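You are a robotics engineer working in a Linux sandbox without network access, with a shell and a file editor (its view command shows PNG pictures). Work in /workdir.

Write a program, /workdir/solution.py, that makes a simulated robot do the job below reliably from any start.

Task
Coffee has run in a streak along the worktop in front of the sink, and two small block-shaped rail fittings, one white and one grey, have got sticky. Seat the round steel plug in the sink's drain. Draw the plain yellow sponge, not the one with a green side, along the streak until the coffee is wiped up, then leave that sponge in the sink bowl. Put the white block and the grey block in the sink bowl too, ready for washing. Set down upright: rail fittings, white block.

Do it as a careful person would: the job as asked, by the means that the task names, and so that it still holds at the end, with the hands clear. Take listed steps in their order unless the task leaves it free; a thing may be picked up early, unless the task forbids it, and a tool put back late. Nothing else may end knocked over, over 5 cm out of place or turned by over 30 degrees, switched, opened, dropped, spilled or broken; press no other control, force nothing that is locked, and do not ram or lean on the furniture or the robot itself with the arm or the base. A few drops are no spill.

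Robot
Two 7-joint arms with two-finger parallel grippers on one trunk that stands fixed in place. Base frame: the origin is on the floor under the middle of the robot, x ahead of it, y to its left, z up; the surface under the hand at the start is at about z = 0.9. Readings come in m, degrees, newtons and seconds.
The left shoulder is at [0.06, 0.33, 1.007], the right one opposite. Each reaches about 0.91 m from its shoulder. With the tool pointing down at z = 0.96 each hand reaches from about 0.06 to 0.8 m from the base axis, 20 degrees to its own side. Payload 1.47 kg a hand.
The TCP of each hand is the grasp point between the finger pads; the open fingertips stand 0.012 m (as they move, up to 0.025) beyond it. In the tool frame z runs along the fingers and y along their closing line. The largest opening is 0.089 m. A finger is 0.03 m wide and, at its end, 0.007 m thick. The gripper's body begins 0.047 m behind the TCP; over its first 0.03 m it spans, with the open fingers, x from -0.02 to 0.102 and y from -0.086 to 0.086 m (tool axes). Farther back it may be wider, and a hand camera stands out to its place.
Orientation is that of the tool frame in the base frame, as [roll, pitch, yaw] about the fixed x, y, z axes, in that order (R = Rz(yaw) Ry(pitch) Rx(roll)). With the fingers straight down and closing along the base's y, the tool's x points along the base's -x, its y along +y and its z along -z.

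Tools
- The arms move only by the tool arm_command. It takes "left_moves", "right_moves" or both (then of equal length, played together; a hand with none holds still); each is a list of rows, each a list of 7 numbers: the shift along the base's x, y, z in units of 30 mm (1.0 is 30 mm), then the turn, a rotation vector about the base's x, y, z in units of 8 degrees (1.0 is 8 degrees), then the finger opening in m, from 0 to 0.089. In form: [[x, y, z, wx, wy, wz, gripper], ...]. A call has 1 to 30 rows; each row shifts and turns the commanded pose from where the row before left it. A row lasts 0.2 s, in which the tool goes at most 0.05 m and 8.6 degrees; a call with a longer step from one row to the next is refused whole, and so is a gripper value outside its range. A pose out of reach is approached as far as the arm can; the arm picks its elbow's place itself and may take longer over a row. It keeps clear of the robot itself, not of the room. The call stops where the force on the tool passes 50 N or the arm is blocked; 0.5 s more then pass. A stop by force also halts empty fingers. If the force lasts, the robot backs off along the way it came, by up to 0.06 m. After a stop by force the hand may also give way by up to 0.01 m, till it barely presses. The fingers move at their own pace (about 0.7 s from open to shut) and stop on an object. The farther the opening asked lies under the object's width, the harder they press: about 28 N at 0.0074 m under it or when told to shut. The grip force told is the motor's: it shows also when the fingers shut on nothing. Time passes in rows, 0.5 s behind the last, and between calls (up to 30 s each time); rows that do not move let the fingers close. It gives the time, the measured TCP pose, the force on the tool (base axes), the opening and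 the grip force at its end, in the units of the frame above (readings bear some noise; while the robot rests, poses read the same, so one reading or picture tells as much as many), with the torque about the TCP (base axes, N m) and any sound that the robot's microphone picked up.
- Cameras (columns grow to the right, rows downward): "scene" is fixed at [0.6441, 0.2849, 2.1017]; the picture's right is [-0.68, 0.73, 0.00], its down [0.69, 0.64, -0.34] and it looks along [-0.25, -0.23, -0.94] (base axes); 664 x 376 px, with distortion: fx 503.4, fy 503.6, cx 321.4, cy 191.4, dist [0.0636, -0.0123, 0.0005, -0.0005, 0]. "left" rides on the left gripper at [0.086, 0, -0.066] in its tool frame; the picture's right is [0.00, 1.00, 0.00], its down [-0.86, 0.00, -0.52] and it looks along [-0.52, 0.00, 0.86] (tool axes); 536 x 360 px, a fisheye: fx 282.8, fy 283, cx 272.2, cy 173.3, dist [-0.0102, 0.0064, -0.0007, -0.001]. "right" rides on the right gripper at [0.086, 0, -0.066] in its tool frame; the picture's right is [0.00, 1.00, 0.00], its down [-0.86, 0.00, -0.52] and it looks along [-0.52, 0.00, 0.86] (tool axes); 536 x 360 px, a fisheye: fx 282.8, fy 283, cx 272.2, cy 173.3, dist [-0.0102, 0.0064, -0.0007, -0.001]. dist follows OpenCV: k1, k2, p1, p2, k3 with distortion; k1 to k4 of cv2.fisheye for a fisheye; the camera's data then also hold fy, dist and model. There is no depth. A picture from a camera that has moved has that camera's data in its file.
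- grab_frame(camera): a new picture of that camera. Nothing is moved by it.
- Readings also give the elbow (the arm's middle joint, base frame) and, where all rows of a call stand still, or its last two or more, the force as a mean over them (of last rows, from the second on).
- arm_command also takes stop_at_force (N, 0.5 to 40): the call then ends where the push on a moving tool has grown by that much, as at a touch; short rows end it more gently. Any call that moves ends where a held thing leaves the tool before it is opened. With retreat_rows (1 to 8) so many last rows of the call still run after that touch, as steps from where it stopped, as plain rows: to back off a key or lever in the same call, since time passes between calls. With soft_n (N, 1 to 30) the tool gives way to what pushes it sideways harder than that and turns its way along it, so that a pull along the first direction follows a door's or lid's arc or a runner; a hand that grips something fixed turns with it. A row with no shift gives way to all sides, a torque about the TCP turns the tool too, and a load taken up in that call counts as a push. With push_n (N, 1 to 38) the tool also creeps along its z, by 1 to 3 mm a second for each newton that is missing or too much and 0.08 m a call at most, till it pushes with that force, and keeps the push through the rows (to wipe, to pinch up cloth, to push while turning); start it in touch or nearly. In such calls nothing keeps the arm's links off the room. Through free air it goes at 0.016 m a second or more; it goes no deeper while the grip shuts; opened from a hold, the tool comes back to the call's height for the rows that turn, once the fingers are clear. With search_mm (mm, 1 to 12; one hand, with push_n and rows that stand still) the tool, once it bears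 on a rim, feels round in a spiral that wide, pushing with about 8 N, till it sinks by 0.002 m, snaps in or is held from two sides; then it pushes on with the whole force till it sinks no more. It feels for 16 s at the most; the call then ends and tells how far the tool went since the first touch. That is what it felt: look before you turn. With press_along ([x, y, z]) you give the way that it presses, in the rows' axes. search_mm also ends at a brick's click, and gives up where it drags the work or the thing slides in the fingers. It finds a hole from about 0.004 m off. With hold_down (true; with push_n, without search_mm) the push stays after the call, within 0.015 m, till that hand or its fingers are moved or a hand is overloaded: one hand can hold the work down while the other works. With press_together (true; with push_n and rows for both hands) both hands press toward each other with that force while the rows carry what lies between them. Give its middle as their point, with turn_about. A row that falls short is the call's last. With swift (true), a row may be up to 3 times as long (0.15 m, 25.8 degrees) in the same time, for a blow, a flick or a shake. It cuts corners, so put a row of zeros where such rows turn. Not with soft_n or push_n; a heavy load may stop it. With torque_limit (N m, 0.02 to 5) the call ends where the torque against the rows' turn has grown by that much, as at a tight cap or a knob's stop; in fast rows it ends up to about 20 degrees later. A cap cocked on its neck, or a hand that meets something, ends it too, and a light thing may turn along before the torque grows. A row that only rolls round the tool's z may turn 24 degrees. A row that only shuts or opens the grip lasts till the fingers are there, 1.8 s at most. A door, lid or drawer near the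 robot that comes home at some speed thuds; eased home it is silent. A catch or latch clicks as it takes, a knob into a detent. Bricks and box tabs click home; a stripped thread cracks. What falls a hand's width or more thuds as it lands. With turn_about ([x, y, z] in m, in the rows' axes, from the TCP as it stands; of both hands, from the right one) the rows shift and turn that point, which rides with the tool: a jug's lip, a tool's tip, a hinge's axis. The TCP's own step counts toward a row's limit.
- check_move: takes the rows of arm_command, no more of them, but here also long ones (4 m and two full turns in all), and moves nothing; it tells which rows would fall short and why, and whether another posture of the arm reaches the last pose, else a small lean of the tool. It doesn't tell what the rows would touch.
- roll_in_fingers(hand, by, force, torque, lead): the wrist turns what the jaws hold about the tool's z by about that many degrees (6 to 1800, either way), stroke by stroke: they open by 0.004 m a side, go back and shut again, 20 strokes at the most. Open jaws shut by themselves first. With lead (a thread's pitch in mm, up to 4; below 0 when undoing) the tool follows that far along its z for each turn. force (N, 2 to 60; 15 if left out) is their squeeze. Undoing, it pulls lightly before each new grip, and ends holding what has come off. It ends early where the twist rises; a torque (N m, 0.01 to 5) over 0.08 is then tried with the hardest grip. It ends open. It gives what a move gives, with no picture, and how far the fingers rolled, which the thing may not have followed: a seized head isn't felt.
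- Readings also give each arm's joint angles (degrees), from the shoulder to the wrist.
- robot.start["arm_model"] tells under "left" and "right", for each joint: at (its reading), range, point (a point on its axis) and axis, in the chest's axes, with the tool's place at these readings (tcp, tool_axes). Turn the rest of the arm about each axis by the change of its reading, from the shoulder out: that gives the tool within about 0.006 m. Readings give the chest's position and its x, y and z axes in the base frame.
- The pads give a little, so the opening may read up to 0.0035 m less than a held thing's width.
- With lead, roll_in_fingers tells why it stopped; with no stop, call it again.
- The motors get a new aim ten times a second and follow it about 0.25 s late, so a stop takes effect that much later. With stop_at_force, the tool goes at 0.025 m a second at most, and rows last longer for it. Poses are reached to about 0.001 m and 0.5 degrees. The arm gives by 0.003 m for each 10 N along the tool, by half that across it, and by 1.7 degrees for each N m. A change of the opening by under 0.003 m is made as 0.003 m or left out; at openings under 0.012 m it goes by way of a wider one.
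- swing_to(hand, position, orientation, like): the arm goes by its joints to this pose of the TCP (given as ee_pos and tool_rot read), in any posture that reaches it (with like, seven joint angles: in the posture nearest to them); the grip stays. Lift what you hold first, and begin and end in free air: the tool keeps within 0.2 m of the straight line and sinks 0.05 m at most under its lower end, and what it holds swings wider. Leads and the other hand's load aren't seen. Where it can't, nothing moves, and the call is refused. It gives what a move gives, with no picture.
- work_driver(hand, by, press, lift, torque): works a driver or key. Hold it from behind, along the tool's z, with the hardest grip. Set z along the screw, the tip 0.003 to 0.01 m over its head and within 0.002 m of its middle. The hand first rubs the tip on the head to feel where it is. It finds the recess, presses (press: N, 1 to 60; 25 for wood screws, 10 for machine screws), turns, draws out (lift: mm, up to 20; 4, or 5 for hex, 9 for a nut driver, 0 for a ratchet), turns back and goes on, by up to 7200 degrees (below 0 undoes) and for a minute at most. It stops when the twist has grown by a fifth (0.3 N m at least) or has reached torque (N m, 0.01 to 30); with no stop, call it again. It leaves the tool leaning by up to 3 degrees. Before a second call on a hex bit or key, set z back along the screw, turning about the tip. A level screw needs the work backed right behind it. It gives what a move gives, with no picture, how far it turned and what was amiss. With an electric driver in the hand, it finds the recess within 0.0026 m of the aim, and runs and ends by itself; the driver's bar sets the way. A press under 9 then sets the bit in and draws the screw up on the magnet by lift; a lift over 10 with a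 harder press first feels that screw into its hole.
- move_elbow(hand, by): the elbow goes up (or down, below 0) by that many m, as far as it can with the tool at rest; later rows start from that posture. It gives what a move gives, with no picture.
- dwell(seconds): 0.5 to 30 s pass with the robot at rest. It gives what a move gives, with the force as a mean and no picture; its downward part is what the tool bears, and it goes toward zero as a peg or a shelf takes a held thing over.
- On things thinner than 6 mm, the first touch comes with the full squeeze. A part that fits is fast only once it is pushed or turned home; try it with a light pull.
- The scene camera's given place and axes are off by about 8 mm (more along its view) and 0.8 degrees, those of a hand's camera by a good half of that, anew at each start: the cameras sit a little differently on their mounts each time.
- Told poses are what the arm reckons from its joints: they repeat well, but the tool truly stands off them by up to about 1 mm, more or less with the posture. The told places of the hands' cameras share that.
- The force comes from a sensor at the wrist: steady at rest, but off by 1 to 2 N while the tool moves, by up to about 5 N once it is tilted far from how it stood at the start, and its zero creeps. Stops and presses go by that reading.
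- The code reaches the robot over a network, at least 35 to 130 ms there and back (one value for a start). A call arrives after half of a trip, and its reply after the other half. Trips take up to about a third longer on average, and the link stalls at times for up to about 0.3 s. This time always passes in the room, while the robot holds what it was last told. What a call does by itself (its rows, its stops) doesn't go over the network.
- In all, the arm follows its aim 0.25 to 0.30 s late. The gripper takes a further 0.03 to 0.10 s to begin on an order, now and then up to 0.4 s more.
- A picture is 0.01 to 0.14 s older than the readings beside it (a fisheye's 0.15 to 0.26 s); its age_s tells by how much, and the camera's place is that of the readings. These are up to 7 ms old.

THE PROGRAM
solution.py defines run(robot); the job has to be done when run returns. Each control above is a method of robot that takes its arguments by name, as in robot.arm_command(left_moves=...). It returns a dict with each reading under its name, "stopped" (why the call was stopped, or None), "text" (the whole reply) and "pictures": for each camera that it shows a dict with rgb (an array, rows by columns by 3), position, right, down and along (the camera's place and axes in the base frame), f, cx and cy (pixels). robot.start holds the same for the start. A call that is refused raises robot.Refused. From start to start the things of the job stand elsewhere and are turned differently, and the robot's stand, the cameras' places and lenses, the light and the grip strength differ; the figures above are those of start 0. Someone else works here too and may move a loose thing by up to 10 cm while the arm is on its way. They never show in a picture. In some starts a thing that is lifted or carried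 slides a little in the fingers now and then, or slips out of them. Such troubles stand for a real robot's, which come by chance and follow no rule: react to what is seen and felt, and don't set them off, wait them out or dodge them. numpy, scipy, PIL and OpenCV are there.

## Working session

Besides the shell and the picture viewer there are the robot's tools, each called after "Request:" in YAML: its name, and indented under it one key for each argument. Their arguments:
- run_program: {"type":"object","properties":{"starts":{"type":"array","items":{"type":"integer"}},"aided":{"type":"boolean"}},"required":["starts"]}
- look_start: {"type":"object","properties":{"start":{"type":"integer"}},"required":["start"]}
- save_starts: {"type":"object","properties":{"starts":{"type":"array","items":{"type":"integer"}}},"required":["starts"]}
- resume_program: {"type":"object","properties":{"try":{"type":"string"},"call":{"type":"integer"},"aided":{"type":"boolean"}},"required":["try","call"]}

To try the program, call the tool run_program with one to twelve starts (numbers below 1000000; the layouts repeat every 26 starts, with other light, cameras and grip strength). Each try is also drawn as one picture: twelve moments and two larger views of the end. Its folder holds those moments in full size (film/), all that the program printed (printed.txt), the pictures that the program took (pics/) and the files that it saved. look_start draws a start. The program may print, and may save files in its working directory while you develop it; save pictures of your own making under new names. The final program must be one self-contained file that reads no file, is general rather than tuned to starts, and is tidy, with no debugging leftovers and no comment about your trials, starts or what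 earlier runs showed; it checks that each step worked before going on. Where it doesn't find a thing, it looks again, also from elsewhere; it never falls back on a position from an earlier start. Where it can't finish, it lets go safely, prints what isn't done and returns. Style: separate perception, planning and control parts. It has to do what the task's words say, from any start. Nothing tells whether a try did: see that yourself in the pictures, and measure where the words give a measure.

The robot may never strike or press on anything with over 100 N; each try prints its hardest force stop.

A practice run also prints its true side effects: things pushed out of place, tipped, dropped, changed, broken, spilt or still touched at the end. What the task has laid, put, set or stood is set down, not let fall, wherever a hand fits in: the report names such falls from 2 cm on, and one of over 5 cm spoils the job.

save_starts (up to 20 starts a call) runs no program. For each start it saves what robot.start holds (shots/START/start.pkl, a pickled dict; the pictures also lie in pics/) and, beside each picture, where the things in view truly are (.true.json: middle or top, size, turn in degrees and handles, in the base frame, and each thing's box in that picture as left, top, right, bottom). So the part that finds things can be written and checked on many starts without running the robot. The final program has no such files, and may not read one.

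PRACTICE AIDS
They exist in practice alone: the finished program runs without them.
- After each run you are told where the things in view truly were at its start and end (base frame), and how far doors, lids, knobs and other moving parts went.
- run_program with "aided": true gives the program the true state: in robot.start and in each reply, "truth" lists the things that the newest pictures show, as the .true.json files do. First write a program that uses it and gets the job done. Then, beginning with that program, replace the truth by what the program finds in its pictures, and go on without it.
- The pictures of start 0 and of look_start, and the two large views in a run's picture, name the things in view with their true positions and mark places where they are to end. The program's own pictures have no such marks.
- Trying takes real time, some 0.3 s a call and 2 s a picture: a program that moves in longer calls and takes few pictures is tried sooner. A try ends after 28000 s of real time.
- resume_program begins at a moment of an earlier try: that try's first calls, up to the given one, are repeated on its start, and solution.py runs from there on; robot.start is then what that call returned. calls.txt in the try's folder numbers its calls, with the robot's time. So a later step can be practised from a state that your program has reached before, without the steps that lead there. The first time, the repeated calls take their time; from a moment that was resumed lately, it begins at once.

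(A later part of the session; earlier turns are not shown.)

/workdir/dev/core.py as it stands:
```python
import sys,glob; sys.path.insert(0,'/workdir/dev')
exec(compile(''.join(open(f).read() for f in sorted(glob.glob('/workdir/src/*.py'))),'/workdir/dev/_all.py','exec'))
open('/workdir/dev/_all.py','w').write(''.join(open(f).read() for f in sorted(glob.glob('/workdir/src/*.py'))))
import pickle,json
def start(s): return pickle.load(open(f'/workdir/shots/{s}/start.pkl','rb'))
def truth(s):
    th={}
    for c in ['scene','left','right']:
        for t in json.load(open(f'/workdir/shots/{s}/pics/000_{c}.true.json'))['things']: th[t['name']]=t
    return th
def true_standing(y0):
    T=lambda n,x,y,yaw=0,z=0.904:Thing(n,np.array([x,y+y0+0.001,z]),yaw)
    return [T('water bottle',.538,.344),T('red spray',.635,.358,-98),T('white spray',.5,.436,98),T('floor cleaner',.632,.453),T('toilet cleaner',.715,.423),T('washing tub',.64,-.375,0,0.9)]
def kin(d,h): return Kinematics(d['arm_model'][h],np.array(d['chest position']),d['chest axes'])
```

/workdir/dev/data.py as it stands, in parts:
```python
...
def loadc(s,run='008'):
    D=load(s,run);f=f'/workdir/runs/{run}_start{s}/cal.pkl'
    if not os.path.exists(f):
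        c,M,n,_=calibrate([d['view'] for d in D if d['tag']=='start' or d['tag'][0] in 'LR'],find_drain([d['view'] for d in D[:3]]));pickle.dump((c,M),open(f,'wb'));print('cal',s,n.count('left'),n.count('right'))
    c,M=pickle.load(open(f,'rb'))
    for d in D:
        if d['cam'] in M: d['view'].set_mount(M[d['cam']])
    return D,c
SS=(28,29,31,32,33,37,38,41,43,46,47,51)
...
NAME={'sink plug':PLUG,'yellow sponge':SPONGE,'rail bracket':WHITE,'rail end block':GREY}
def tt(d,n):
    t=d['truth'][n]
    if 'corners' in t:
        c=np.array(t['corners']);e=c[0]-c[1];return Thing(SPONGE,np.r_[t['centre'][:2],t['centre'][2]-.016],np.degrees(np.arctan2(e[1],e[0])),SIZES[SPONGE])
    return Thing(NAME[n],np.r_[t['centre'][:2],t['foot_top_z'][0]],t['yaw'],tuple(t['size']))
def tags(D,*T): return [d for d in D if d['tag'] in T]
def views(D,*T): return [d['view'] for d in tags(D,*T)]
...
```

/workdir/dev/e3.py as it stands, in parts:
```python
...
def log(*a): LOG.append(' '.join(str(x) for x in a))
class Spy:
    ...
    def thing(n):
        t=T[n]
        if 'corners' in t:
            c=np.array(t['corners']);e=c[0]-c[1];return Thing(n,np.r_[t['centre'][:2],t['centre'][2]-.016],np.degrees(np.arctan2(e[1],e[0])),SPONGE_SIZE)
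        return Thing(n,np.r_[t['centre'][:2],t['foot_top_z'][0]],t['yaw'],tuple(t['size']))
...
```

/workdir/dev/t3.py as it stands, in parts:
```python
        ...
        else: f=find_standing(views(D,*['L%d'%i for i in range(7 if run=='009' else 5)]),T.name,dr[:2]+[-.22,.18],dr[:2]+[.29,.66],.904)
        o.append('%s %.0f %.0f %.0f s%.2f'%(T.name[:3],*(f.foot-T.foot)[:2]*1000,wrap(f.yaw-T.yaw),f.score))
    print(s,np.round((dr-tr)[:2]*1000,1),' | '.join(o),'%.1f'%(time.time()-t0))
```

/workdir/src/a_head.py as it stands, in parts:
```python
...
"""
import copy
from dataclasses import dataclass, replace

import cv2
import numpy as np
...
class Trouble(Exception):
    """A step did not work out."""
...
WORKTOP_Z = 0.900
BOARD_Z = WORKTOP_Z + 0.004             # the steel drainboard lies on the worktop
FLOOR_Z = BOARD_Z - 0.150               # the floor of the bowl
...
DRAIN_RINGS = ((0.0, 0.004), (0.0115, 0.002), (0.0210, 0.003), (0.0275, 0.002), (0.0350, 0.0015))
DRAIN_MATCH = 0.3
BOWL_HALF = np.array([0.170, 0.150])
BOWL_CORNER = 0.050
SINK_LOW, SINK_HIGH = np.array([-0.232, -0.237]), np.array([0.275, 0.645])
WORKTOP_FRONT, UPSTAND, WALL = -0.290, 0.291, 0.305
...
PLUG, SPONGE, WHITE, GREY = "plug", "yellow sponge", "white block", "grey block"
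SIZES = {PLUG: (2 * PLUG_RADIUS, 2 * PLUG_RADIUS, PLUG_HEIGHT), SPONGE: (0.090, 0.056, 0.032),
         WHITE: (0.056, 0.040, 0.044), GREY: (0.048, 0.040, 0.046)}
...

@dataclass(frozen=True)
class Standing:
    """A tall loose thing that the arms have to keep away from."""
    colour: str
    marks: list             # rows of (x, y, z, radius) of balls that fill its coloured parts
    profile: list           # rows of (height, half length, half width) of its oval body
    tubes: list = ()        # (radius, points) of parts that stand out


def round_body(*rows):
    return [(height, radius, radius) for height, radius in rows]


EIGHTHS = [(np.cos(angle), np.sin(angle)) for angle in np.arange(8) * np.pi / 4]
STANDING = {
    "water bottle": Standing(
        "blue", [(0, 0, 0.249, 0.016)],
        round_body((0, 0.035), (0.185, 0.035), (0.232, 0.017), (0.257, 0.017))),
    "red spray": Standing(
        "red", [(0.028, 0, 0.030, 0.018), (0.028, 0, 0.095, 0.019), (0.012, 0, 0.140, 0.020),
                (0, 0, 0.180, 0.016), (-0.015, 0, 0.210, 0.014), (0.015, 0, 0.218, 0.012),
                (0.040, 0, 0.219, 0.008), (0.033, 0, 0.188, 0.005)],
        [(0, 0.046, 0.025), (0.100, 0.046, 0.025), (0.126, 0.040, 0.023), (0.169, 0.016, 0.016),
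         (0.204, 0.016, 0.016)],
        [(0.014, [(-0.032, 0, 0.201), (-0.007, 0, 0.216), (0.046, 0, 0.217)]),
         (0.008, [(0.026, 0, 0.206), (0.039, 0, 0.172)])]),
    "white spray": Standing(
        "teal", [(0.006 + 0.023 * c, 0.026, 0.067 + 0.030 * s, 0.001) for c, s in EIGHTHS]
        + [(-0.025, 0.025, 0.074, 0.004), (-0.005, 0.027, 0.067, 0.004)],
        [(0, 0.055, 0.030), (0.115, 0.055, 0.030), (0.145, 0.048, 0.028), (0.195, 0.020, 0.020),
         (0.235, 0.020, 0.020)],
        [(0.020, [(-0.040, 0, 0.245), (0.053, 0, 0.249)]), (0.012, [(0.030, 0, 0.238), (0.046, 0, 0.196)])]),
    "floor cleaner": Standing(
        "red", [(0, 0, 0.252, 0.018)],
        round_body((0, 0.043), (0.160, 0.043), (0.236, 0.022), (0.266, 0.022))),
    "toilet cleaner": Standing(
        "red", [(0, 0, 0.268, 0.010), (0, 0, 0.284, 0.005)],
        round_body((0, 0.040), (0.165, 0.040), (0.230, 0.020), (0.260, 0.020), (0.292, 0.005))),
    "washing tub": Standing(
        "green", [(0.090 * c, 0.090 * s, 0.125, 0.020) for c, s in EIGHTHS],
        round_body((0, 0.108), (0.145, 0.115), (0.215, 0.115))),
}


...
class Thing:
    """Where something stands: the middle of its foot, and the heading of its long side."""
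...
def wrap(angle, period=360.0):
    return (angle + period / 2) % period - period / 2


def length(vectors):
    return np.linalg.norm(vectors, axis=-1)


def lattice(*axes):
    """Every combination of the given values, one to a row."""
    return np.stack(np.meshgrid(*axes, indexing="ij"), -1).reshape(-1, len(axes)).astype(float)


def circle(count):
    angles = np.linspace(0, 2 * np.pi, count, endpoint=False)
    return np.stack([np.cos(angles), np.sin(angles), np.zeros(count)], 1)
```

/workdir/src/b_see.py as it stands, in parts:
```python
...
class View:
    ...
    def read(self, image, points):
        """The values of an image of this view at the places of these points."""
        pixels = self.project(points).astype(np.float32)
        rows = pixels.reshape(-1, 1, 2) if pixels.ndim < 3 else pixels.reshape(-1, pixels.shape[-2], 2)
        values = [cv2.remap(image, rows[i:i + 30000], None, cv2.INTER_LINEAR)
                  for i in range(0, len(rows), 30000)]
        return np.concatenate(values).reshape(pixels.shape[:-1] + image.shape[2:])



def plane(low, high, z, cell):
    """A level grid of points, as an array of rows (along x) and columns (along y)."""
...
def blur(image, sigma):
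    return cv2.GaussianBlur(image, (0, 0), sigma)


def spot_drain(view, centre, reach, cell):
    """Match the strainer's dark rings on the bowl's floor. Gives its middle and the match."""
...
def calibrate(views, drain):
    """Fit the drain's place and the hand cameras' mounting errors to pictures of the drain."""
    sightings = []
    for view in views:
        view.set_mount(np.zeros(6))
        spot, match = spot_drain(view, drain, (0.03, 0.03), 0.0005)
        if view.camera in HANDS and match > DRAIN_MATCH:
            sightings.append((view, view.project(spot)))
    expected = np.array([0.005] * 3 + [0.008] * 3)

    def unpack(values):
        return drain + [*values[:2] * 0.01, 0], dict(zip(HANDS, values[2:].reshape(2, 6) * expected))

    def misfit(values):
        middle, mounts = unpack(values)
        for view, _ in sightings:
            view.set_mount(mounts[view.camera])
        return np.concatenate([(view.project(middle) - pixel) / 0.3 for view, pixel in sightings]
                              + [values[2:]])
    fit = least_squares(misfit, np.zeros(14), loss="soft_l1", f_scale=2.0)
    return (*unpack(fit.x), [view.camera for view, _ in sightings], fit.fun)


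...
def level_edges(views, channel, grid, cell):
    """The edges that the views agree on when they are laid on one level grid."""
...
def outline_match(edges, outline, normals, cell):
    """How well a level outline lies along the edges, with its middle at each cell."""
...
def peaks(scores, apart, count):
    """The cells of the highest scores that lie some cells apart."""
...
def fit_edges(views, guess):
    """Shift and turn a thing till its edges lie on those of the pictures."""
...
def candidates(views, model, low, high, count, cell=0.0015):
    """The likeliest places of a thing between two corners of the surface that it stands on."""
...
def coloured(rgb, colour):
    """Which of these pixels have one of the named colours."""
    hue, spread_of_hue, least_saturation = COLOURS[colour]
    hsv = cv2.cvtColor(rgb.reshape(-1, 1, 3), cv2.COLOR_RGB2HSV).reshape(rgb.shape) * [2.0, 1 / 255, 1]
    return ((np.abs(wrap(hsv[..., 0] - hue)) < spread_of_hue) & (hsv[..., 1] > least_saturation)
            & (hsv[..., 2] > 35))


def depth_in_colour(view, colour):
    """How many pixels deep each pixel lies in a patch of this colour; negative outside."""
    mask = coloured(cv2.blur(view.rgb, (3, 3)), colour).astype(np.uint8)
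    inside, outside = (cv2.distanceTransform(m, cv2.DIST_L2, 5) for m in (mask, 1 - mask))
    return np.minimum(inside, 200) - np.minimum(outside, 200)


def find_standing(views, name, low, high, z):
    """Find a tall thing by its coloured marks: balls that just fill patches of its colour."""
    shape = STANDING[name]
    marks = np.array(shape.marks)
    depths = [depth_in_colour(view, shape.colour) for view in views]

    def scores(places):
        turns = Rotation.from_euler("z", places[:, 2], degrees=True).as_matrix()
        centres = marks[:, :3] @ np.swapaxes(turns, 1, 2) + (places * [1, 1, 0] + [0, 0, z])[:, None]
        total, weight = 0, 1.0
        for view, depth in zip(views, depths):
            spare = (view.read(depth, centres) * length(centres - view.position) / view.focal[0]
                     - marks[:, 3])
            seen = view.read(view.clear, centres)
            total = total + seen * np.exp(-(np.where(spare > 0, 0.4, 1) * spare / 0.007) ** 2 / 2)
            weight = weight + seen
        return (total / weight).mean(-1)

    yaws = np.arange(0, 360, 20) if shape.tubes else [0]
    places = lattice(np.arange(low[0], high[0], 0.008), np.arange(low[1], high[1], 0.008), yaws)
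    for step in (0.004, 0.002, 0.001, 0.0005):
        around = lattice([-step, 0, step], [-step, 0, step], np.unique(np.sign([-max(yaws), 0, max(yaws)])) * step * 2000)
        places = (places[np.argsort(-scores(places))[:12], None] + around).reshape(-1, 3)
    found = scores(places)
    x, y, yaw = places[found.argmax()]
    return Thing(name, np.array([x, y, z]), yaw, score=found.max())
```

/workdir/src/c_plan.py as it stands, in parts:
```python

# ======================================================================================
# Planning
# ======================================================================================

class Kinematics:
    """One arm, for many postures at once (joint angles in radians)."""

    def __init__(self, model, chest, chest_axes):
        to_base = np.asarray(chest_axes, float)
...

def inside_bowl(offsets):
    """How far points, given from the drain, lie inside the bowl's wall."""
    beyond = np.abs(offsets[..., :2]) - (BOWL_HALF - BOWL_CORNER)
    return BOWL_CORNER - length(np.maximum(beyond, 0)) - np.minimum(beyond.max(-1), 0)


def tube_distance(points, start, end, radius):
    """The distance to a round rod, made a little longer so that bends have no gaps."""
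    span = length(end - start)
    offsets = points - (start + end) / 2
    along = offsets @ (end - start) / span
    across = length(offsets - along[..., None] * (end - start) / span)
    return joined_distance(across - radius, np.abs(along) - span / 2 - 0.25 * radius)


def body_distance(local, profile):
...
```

```bash
cd /workdir && python3 - <<'EOF'
import re
p='src/a_head.py';s=open(p).read()
s=s.replace('''import copy
from dataclasses import dataclass, replace
''','''import copy
import itertools
from dataclasses import dataclass, replace
''')
s=s.replace('''DRAIN_MATCH = 0.3
''','')
s=s.replace('''"red", [(0, 0, 0.252, 0.018)],''','''"red", [(0, 0, 0.2515, 0.016)],''')
s=s.replace('''"red", [(0, 0, 0.268, 0.010), (0, 0, 0.284, 0.005)],''','''"red", [(0, 0, 0.271, 0.009), (0, 0, 0.287, 0.004)],''')
s=s.replace('''    "washing tub": Standing(
        "green", [(0.090 * c, 0.090 * s, 0.125, 0.020) for c, s in EIGHTHS],
        round_body((0, 0.108), (0.145, 0.115), (0.215, 0.115))),
}
''','''}
TUB, TUB_RIM_RADIUS, TUB_RIM_HEIGHT = "washing tub", 0.109, 0.150
STANDING = {**BOTTLES, TUB: Standing(round_body((0, 0.108), (0.150, 0.115), (0.260, 0.115)))}
''')
open(p,'w').write(s)
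EOF
python3 - <<'EOF'
p='/workdir/src/a_head.py';s=open(p).read()
a=s.index('@dataclass(frozen=True)\nclass Standing');b=s.index('@dataclass\nclass Thing')
s=s[:a]+'''@dataclass(frozen=True)
class Standing:
    """A tall loose thing that the arms have to keep away from."""
    profile: list           # rows of (height, half length, half width) of its oval body
    tubes: list = ()        # (radius, points) of parts that stand out
    colour: str = ""
    marks: list = ()        # rows of (x, y, z, radius) of balls that fill its coloured parts


def round_body(*rows):
    return [(height, radius, radius) for height, radius in rows]


BOTTLES = {
    "water bottle": Standing(
        round_body((0, 0.035), (0.185, 0.035), (0.232, 0.017), (0.257, 0.017)),
        colour="blue", marks=[(0, 0, 0.249, 0.016)]),
    "red spray": Standing(
        [(0, 0.046, 0.025), (0.100, 0.046, 0.025), (0.126, 0.040, 0.023), (0.169, 0.016, 0.016),
         (0.204, 0.016, 0.016)],
        [(0.014, [(-0.032, 0, 0.201), (-0.007, 0, 0.216), (0.046, 0, 0.217)]),
         (0.008, [(0.026, 0, 0.206), (0.039, 0, 0.172)])],
        colour="red",
        marks=[(0.028, 0, 0.030, 0.018), (0.028, 0, 0.095, 0.019), (0.012, 0, 0.140, 0.020),
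               (0, 0, 0.180, 0.016), (-0.015, 0, 0.210, 0.014), (0.015, 0, 0.218, 0.012),
               (0.040, 0, 0.219, 0.008), (0.033, 0, 0.188, 0.005)]),
    "white spray": Standing(
        [(0, 0.055, 0.030), (0.115, 0.055, 0.030), (0.145, 0.048, 0.028), (0.195, 0.020, 0.020),
         (0.235, 0.020, 0.020)],
        [(0.020, [(-0.040, 0, 0.245), (0.053, 0, 0.249)]),
         (0.012, [(0.030, 0, 0.238), (0.046, 0, 0.196)])],
        colour="teal",
        marks=[(0.006 + 0.023 * np.cos(angle), 0.026, 0.067 + 0.030 * np.sin(angle), 0.001)
               for angle in np.arange(8) * np.pi / 4]
        + [(-0.025, 0.025, 0.074, 0.004), (-0.005, 0.027, 0.067, 0.004)]),
    "floor cleaner": Standing(
        round_body((0, 0.043), (0.160, 0.043), (0.236, 0.022), (0.266, 0.022)),
        colour="red", marks=[(0, 0, 0.2515, 0.016)]),
    "toilet cleaner": Standing(
        round_body((0, 0.040), (0.165, 0.040), (0.230, 0.020), (0.260, 0.020), (0.292, 0.005)),
        colour="red", marks=[(0, 0, 0.271, 0.009), (0, 0, 0.287, 0.004)]),
}
TUB, TUB_RIM_RADIUS, TUB_RIM_HEIGHT = "washing tub", 0.109, 0.150
STANDING = {**BOTTLES, TUB: Standing(round_body((0, 0.108), (0.150, 0.115), (0.260, 0.115)))}


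'''+s[b:]
s=s.replace('''SIZES = {PLUG''','''BLOCKS = (WHITE, GREY)
SIZES = {PLUG''')
s+='''

def inside_bowl(offsets):
    """How far points, given from the drain, lie inside the bowl's wall."""
    beyond = np.abs(offsets[..., :2]) - (BOWL_HALF - BOWL_CORNER)
    return BOWL_CORNER - length(np.maximum(beyond, 0)) - np.minimum(beyond.max(-1), 0)


def surface_z(offset):
    """The height of what a thing stands on at this place, given from the drain."""
    if inside_bowl(offset) > 0:
        return FLOOR_Z
    on_board = ((SINK_LOW < offset[:2]) & (offset[:2] < SINK_HIGH)).all()
    return BOARD_Z if on_board else WORKTOP_Z
'''
open(p,'w').write(s)

p='/workdir/src/c_plan.py';s=open(p).read()
a=s.index('def inside_bowl');b=s.index('def tube_distance')
s=s[:a]+s[b:]
open(p,'w').write(s)

p='/workdir/src/b_see.py';s=open(p).read()
s=s.replace('''# ======================================================================================

class View:''','''# ======================================================================================

DRAIN_MATCH, BARE_DRAIN_MATCH = 0.30, 0.52
LEAST_SCORE = {PLUG: 0.52, SPONGE: 0.30, WHITE: 0.56, GREY: 0.56}
COFFEE, COFFEE_FILM = 0.25, 0.06        # how much browner than the bare worktop they look


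class View:''')
s=s.replace('''image.shape[2:])



def plane''','''image.shape[2:])


def plane''')
s=s.replace('''    return (*unpack(fit.x), [view.camera for view, _ in sightings], fit.fun)
''','''    return (*unpack(fit.x), [view.camera for view, _ in sightings])


def drain_is_bare(views, drain):
    return any(spot_drain(view, drain, (0.005, 0.005), 0.0005)[1] > BARE_DRAIN_MATCH for view in views)
''')
a=s.index('def find_standing')
s=s[:a]+'''def colour_share(views, thing, colour):
    """The share of a thing's body that has this colour, in the view where it is greatest."""
    steps = np.linspace(-0.42, 0.42, 7)
    points = thing.points(lattice(steps, steps, steps + 0.5) * thing.size)
    seen = [view.read(view.clear, points) for view in views]
    return max(coloured(view.read(view.rgb, points), colour) @ clear / max(clear.sum(), len(points) / 2)
               for view, clear in zip(views, seen))


def looks_right(views, thing, drain):
    """Whether the pictures bear out a fitted thing, rather than something of a like shape."""
    if thing.score < LEAST_SCORE[thing.name]:
        return False
    if thing.name == SPONGE:
        return colour_share(views, thing, "yellow") > 0.7 and colour_share(views, thing, "green") < 0.08
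    if thing.name == PLUG and length(thing.foot - drain) < 0.015:
        return not drain_is_bare(views, drain)
    return True


def find_things(views, names, drain, region, others=()):
    """Those of the named things that stand in a region, each at a place of its own."""
    low, high, z = region
    choices = []
    for name in names:
        model = Thing(name, np.array([0, 0, z]), size=SIZES[name])
        fits = []
        for guess in candidates(views, model, drain[:2] + low, drain[:2] + high, 4):
            guess.foot[2] = surface_z(guess.foot - drain)
            if abs(guess.foot[2] - z) < 0.01 and apart([guess, *others]):
                fit = fit_edges(views, guess)
                if looks_right(views, fit, drain):
                    fits.append((guess.score + fit.score, [fit]))
        choices.append(fits + [(0, [])])
    totals = [(sum(score for score, _ in choice), [fit for _, fits in choice for fit in fits])
              for choice in itertools.product(*choices)]
    return max((total for total in totals if apart(total[1])), key=lambda total: total[0])[1]


def apart(things):
    return all(length(a.foot - b.foot) > 0.03 for a, b in itertools.combinations(things, 2))


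def find_bottle(views, name, drain, region, others):
    """Find a bottle by its coloured marks: balls that just fill patches of its colour."""
    shape, (low, high, z) = BOTTLES[name], region
    marks = np.array(shape.marks)
    depths = [depth_in_colour(view, shape.colour) for view in views]

    def scores(places):
        turns = Rotation.from_euler("z", places[:, 2], degrees=True).as_matrix()
        centres = marks[:, :3] @ np.swapaxes(turns, 1, 2) + (places * [1, 1, 0] + [0, 0, z])[:, None]
        total, weight = 0, 1.0
        for view, depth in zip(views, depths):
            spare = (view.read(depth, centres) * length(centres - view.position) / view.focal[0]
                     - marks[:, 3])
            seen = view.read(view.clear, centres)
            total = total + seen * np.exp(-(np.where(spare > 0, 0.4, 1) * spare / 0.007) ** 2 / 2)
            weight = weight + seen
        return (total / weight).mean(-1)

    yaws, nudges = (np.arange(0, 360, 20), [-2000, 0, 2000]) if shape.tubes else ([0], [0])
    places = lattice(*(drain[i] + np.arange(low[i], high[i], 0.008) for i in range(2)), yaws)
    for other in others:
        places = places[length(places[:, :2] - other.foot[:2]) > 0.055]
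    for step in (0.004, 0.002, 0.001, 0.0005):
        around = lattice([-1, 0, 1], [-1, 0, 1], nudges) * step
        places = (places[np.argsort(-scores(places))[:12], None] + around).reshape(-1, 3)
    found = scores(places)
    x, y, yaw = places[found.argmax()]
    return Thing(name, np.array([x, y, z]), yaw, score=found.max()) if found.max() > 0.35 else None


def find_tub(views, drain, region, cell=0.002):
    """Find the washing tub by its round rim."""
    low, high, z = region
    grid = plane(drain[:2] + low, drain[:2] + high, z + TUB_RIM_HEIGHT, cell)
    edges = blur(level_edges(views, shade, grid, cell), 0.7)
    match = outline_match(edges, circle(120) * TUB_RIM_RADIUS, circle(120), cell)
    at = peaks(match, 1, 1)[0]
    return Thing(TUB, np.array([*grid[at][:2], z]), score=match[at]) if match[at] > 0.3 else None


def find_stain(view, drain, brownness):
    """The points, one to a square millimetre, where the worktop before the sink is that brown."""
    grid = plane(drain[:2] + [WORKTOP_FRONT + 0.005, SINK_LOW[1]],
                 drain[:2] + [SINK_LOW[0] - 0.002, BOWL_HALF[1]], WORKTOP_Z, 0.001)
    seen = cv2.erode(view.read(view.clear, grid), np.ones((7, 7))) > 0.99
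    if seen.mean() < 0.5:
        raise Trouble("the worktop before the sink is not in sight")
    red, _, blue = np.moveaxis(np.log(blur(view.read(view.rgb.astype(np.float32), grid), 1.5) + 5), -1, 0)
    brown = (red - blue > np.percentile((red - blue)[seen], 20) + brownness) & seen
    return grid[cv2.morphologyEx(brown.astype(np.uint8), cv2.MORPH_OPEN, np.ones((4, 4))) > 0]
'''
open(p,'w').write(s)
EOF
cd dev && sed -i 's/c,M,n,_=calibrate/c,M,n=calibrate/' data.py && cat > t7.py <<'EOF'
from data import *
import time
BOARD=((-0.30,0.12),(0.28,0.52),BOARD_Z);TOP=((-0.30,-0.62),(0.20,-0.13),WORKTOP_Z);BOWL=((-0.19,-0.17),(0.19,0.17),FLOOR_Z)
def rep(found,d,t0):
    o=[]
    for f in found:
        n=[k for k,v in NAME.items() if v==f.name][0];T=tt(d,n)
        o.append('%s %.0f %.0f %.0f s%.2f'%(f.name[:3],*(f.foot-T.foot)[:2]*1000,0 if f.name==PLUG else wrap(f.yaw-T.yaw,180),f.score))
    return ' | '.join(o)+' (%.0fs)'%(time.time()-t0)
for s,run in [(s,'009') for s in(69,73,77)]+[(s,'008') for s in SS[:8]]:
    D,c=loadc(s,run);t0=time.time()
    L=['L%d'%i for i in range(7 if run=='009' else 5)]
    a=find_things(views(D,*L),[PLUG,WHITE,GREY],c,BOARD)+find_things(views(D,'R2','R3','R4'),[SPONGE],c,TOP)
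    st=[find_stain(v,c,COFFEE) for v in views(D,'R4' if run=='009' else 'R3')][0]
    print(s,rep(a,tags(D,'L0')[0],t0),'stain',np.round([st[:,1].min()-c[1],st[:,1].max()-c[1]],3),[len(find_stain(v,c,COFFEE_FILM)) for v in views(D,'wiped')])
    if tags(D,'end0'):
        t0=time.time();print('    bowl',rep(find_things(views(D,'end0','end1'),[PLUG,SPONGE,WHITE,GREY],c,BOWL),D[-1],t0),'empty',[f.name for f in find_things(views(D,'L4','L5','L6'),[PLUG,SPONGE,WHITE,GREY],c,BOWL)])
EOF
OMP_NUM_THREADS=1 python3 t7.py
```

```text
69 plu -0 -1 0 s0.58 | whi -0 -1 0 s0.74 | gre -1 -1 1 s0.81 | yel -2 -1 0 s0.58 (4s) stain [-0.195 -0.034] []
73 plu 1 -2 0 s0.77 | whi 2 -1 -1 s0.75 | gre 0 -2 -0 s0.86 | yel -0 -1 1 s0.56 (4s) stain [-0.196 -0.034] []
77 plu -1 -1 0 s0.61 | whi 0 -1 -1 s0.68 | gre -2 -1 -2 s0.79 | yel -2 -1 1 s0.57 (3s) stain [-0.196 -0.034] []
28 plu 0 -2 0 s0.69 | whi -0 -1 1 s0.75 | gre -2 -2 1 s0.85 | yel -1 -0 -0 s0.46 (3s) stain [-0.197 -0.034] [6107, 0, 0]
    bowl plu -0 1 0 s0.70 | yel -2 0 -0 s0.79 | whi -0 -1 -0 s0.72 | gre -1 -2 1 s0.84 (1s) empty []
29 plu -0 -0 0 s0.75 | whi -1 0 -1 s0.73 | gre -2 -1 -0 s0.80 | yel -2 1 -1 s0.54 (3s) stain [-0.195 -0.034] [5689, 0, 0]
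    bowl plu 1 2 0 s0.64 | yel -1 1 0 s0.76 | whi 0 0 -3 s0.72 | gre -1 -0 0 s0.87 (1s) empty []
31 plu -1 -1 0 s0.71 | whi -1 0 -1 s0.81 | gre -1 -1 1 s0.77 | yel -2 2 -1 s0.55 (3s) stain [-0.195 -0.033] [5476, 0, 0]
32 plu 1 1 0 s0.72 | whi -1 1 -2 s0.77 | gre -2 1 -0 s0.80 | yel -3 3 -2 s0.54 (3s) stain [-0.195 -0.035] [5635, 0, 0]
    bowl plu -1 4 0 s0.77 | yel -1 2 -0 s0.77 | whi -1 1 2 s0.76 | gre -0 1 2 s0.85 (1s) empty []
33 plu -0 -2 0 s0.78 | whi 0 -1 0 s0.75 | gre -2 -1 0 s0.78 | yel -2 1 -1 s0.49 (3s) stain [-0.195 -0.034] [5115, 0, 0]
    bowl plu -0 2 0 s0.71 | yel -2 -0 -0 s0.79 | whi -1 0 -1 s0.77 | gre -1 -1 2 s0.80 (1s) empty []
37 plu -1 -1 0 s0.75 | whi -2 -1 -0 s0.78 | gre -2 -2 2 s0.83 | yel -2 2 -1 s0.52 (3s) stain [-0.195 -0.034] [5647, 0, 0]
    bowl plu 0 1 0 s0.70 | yel -1 -1 0 s0.75 | whi -2 0 -0 s0.80 | gre -1 -1 -2 s0.84 (1s) empty []
38 plu 0 -2 0 s0.75 | whi -0 0 -2 s0.82 | gre -0 -1 2 s0.86 | yel -2 1 -2 s0.55 (3s) stain [-0.196 -0.034] [5835, 0, 0]
    bowl plu 1 2 0 s0.68 | yel -2 1 0 s0.79 | whi -0 -1 1 s0.76 | gre -1 0 -1 s0.87 (1s) empty []
41 plu -0 -1 0 s0.75 | whi -1 0 -1 s0.74 | gre -2 0 -3 s0.76 | yel -3 3 -1 s0.56 (3s) stain [-0.194 -0.034] [5986, 32, 0]
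    bowl plu 1 2 0 s0.72 | yel -1 1 1 s0.76 | whi -2 1 0 s0.78 | gre -1 -0 -0 s0.87 (1s) empty []
```

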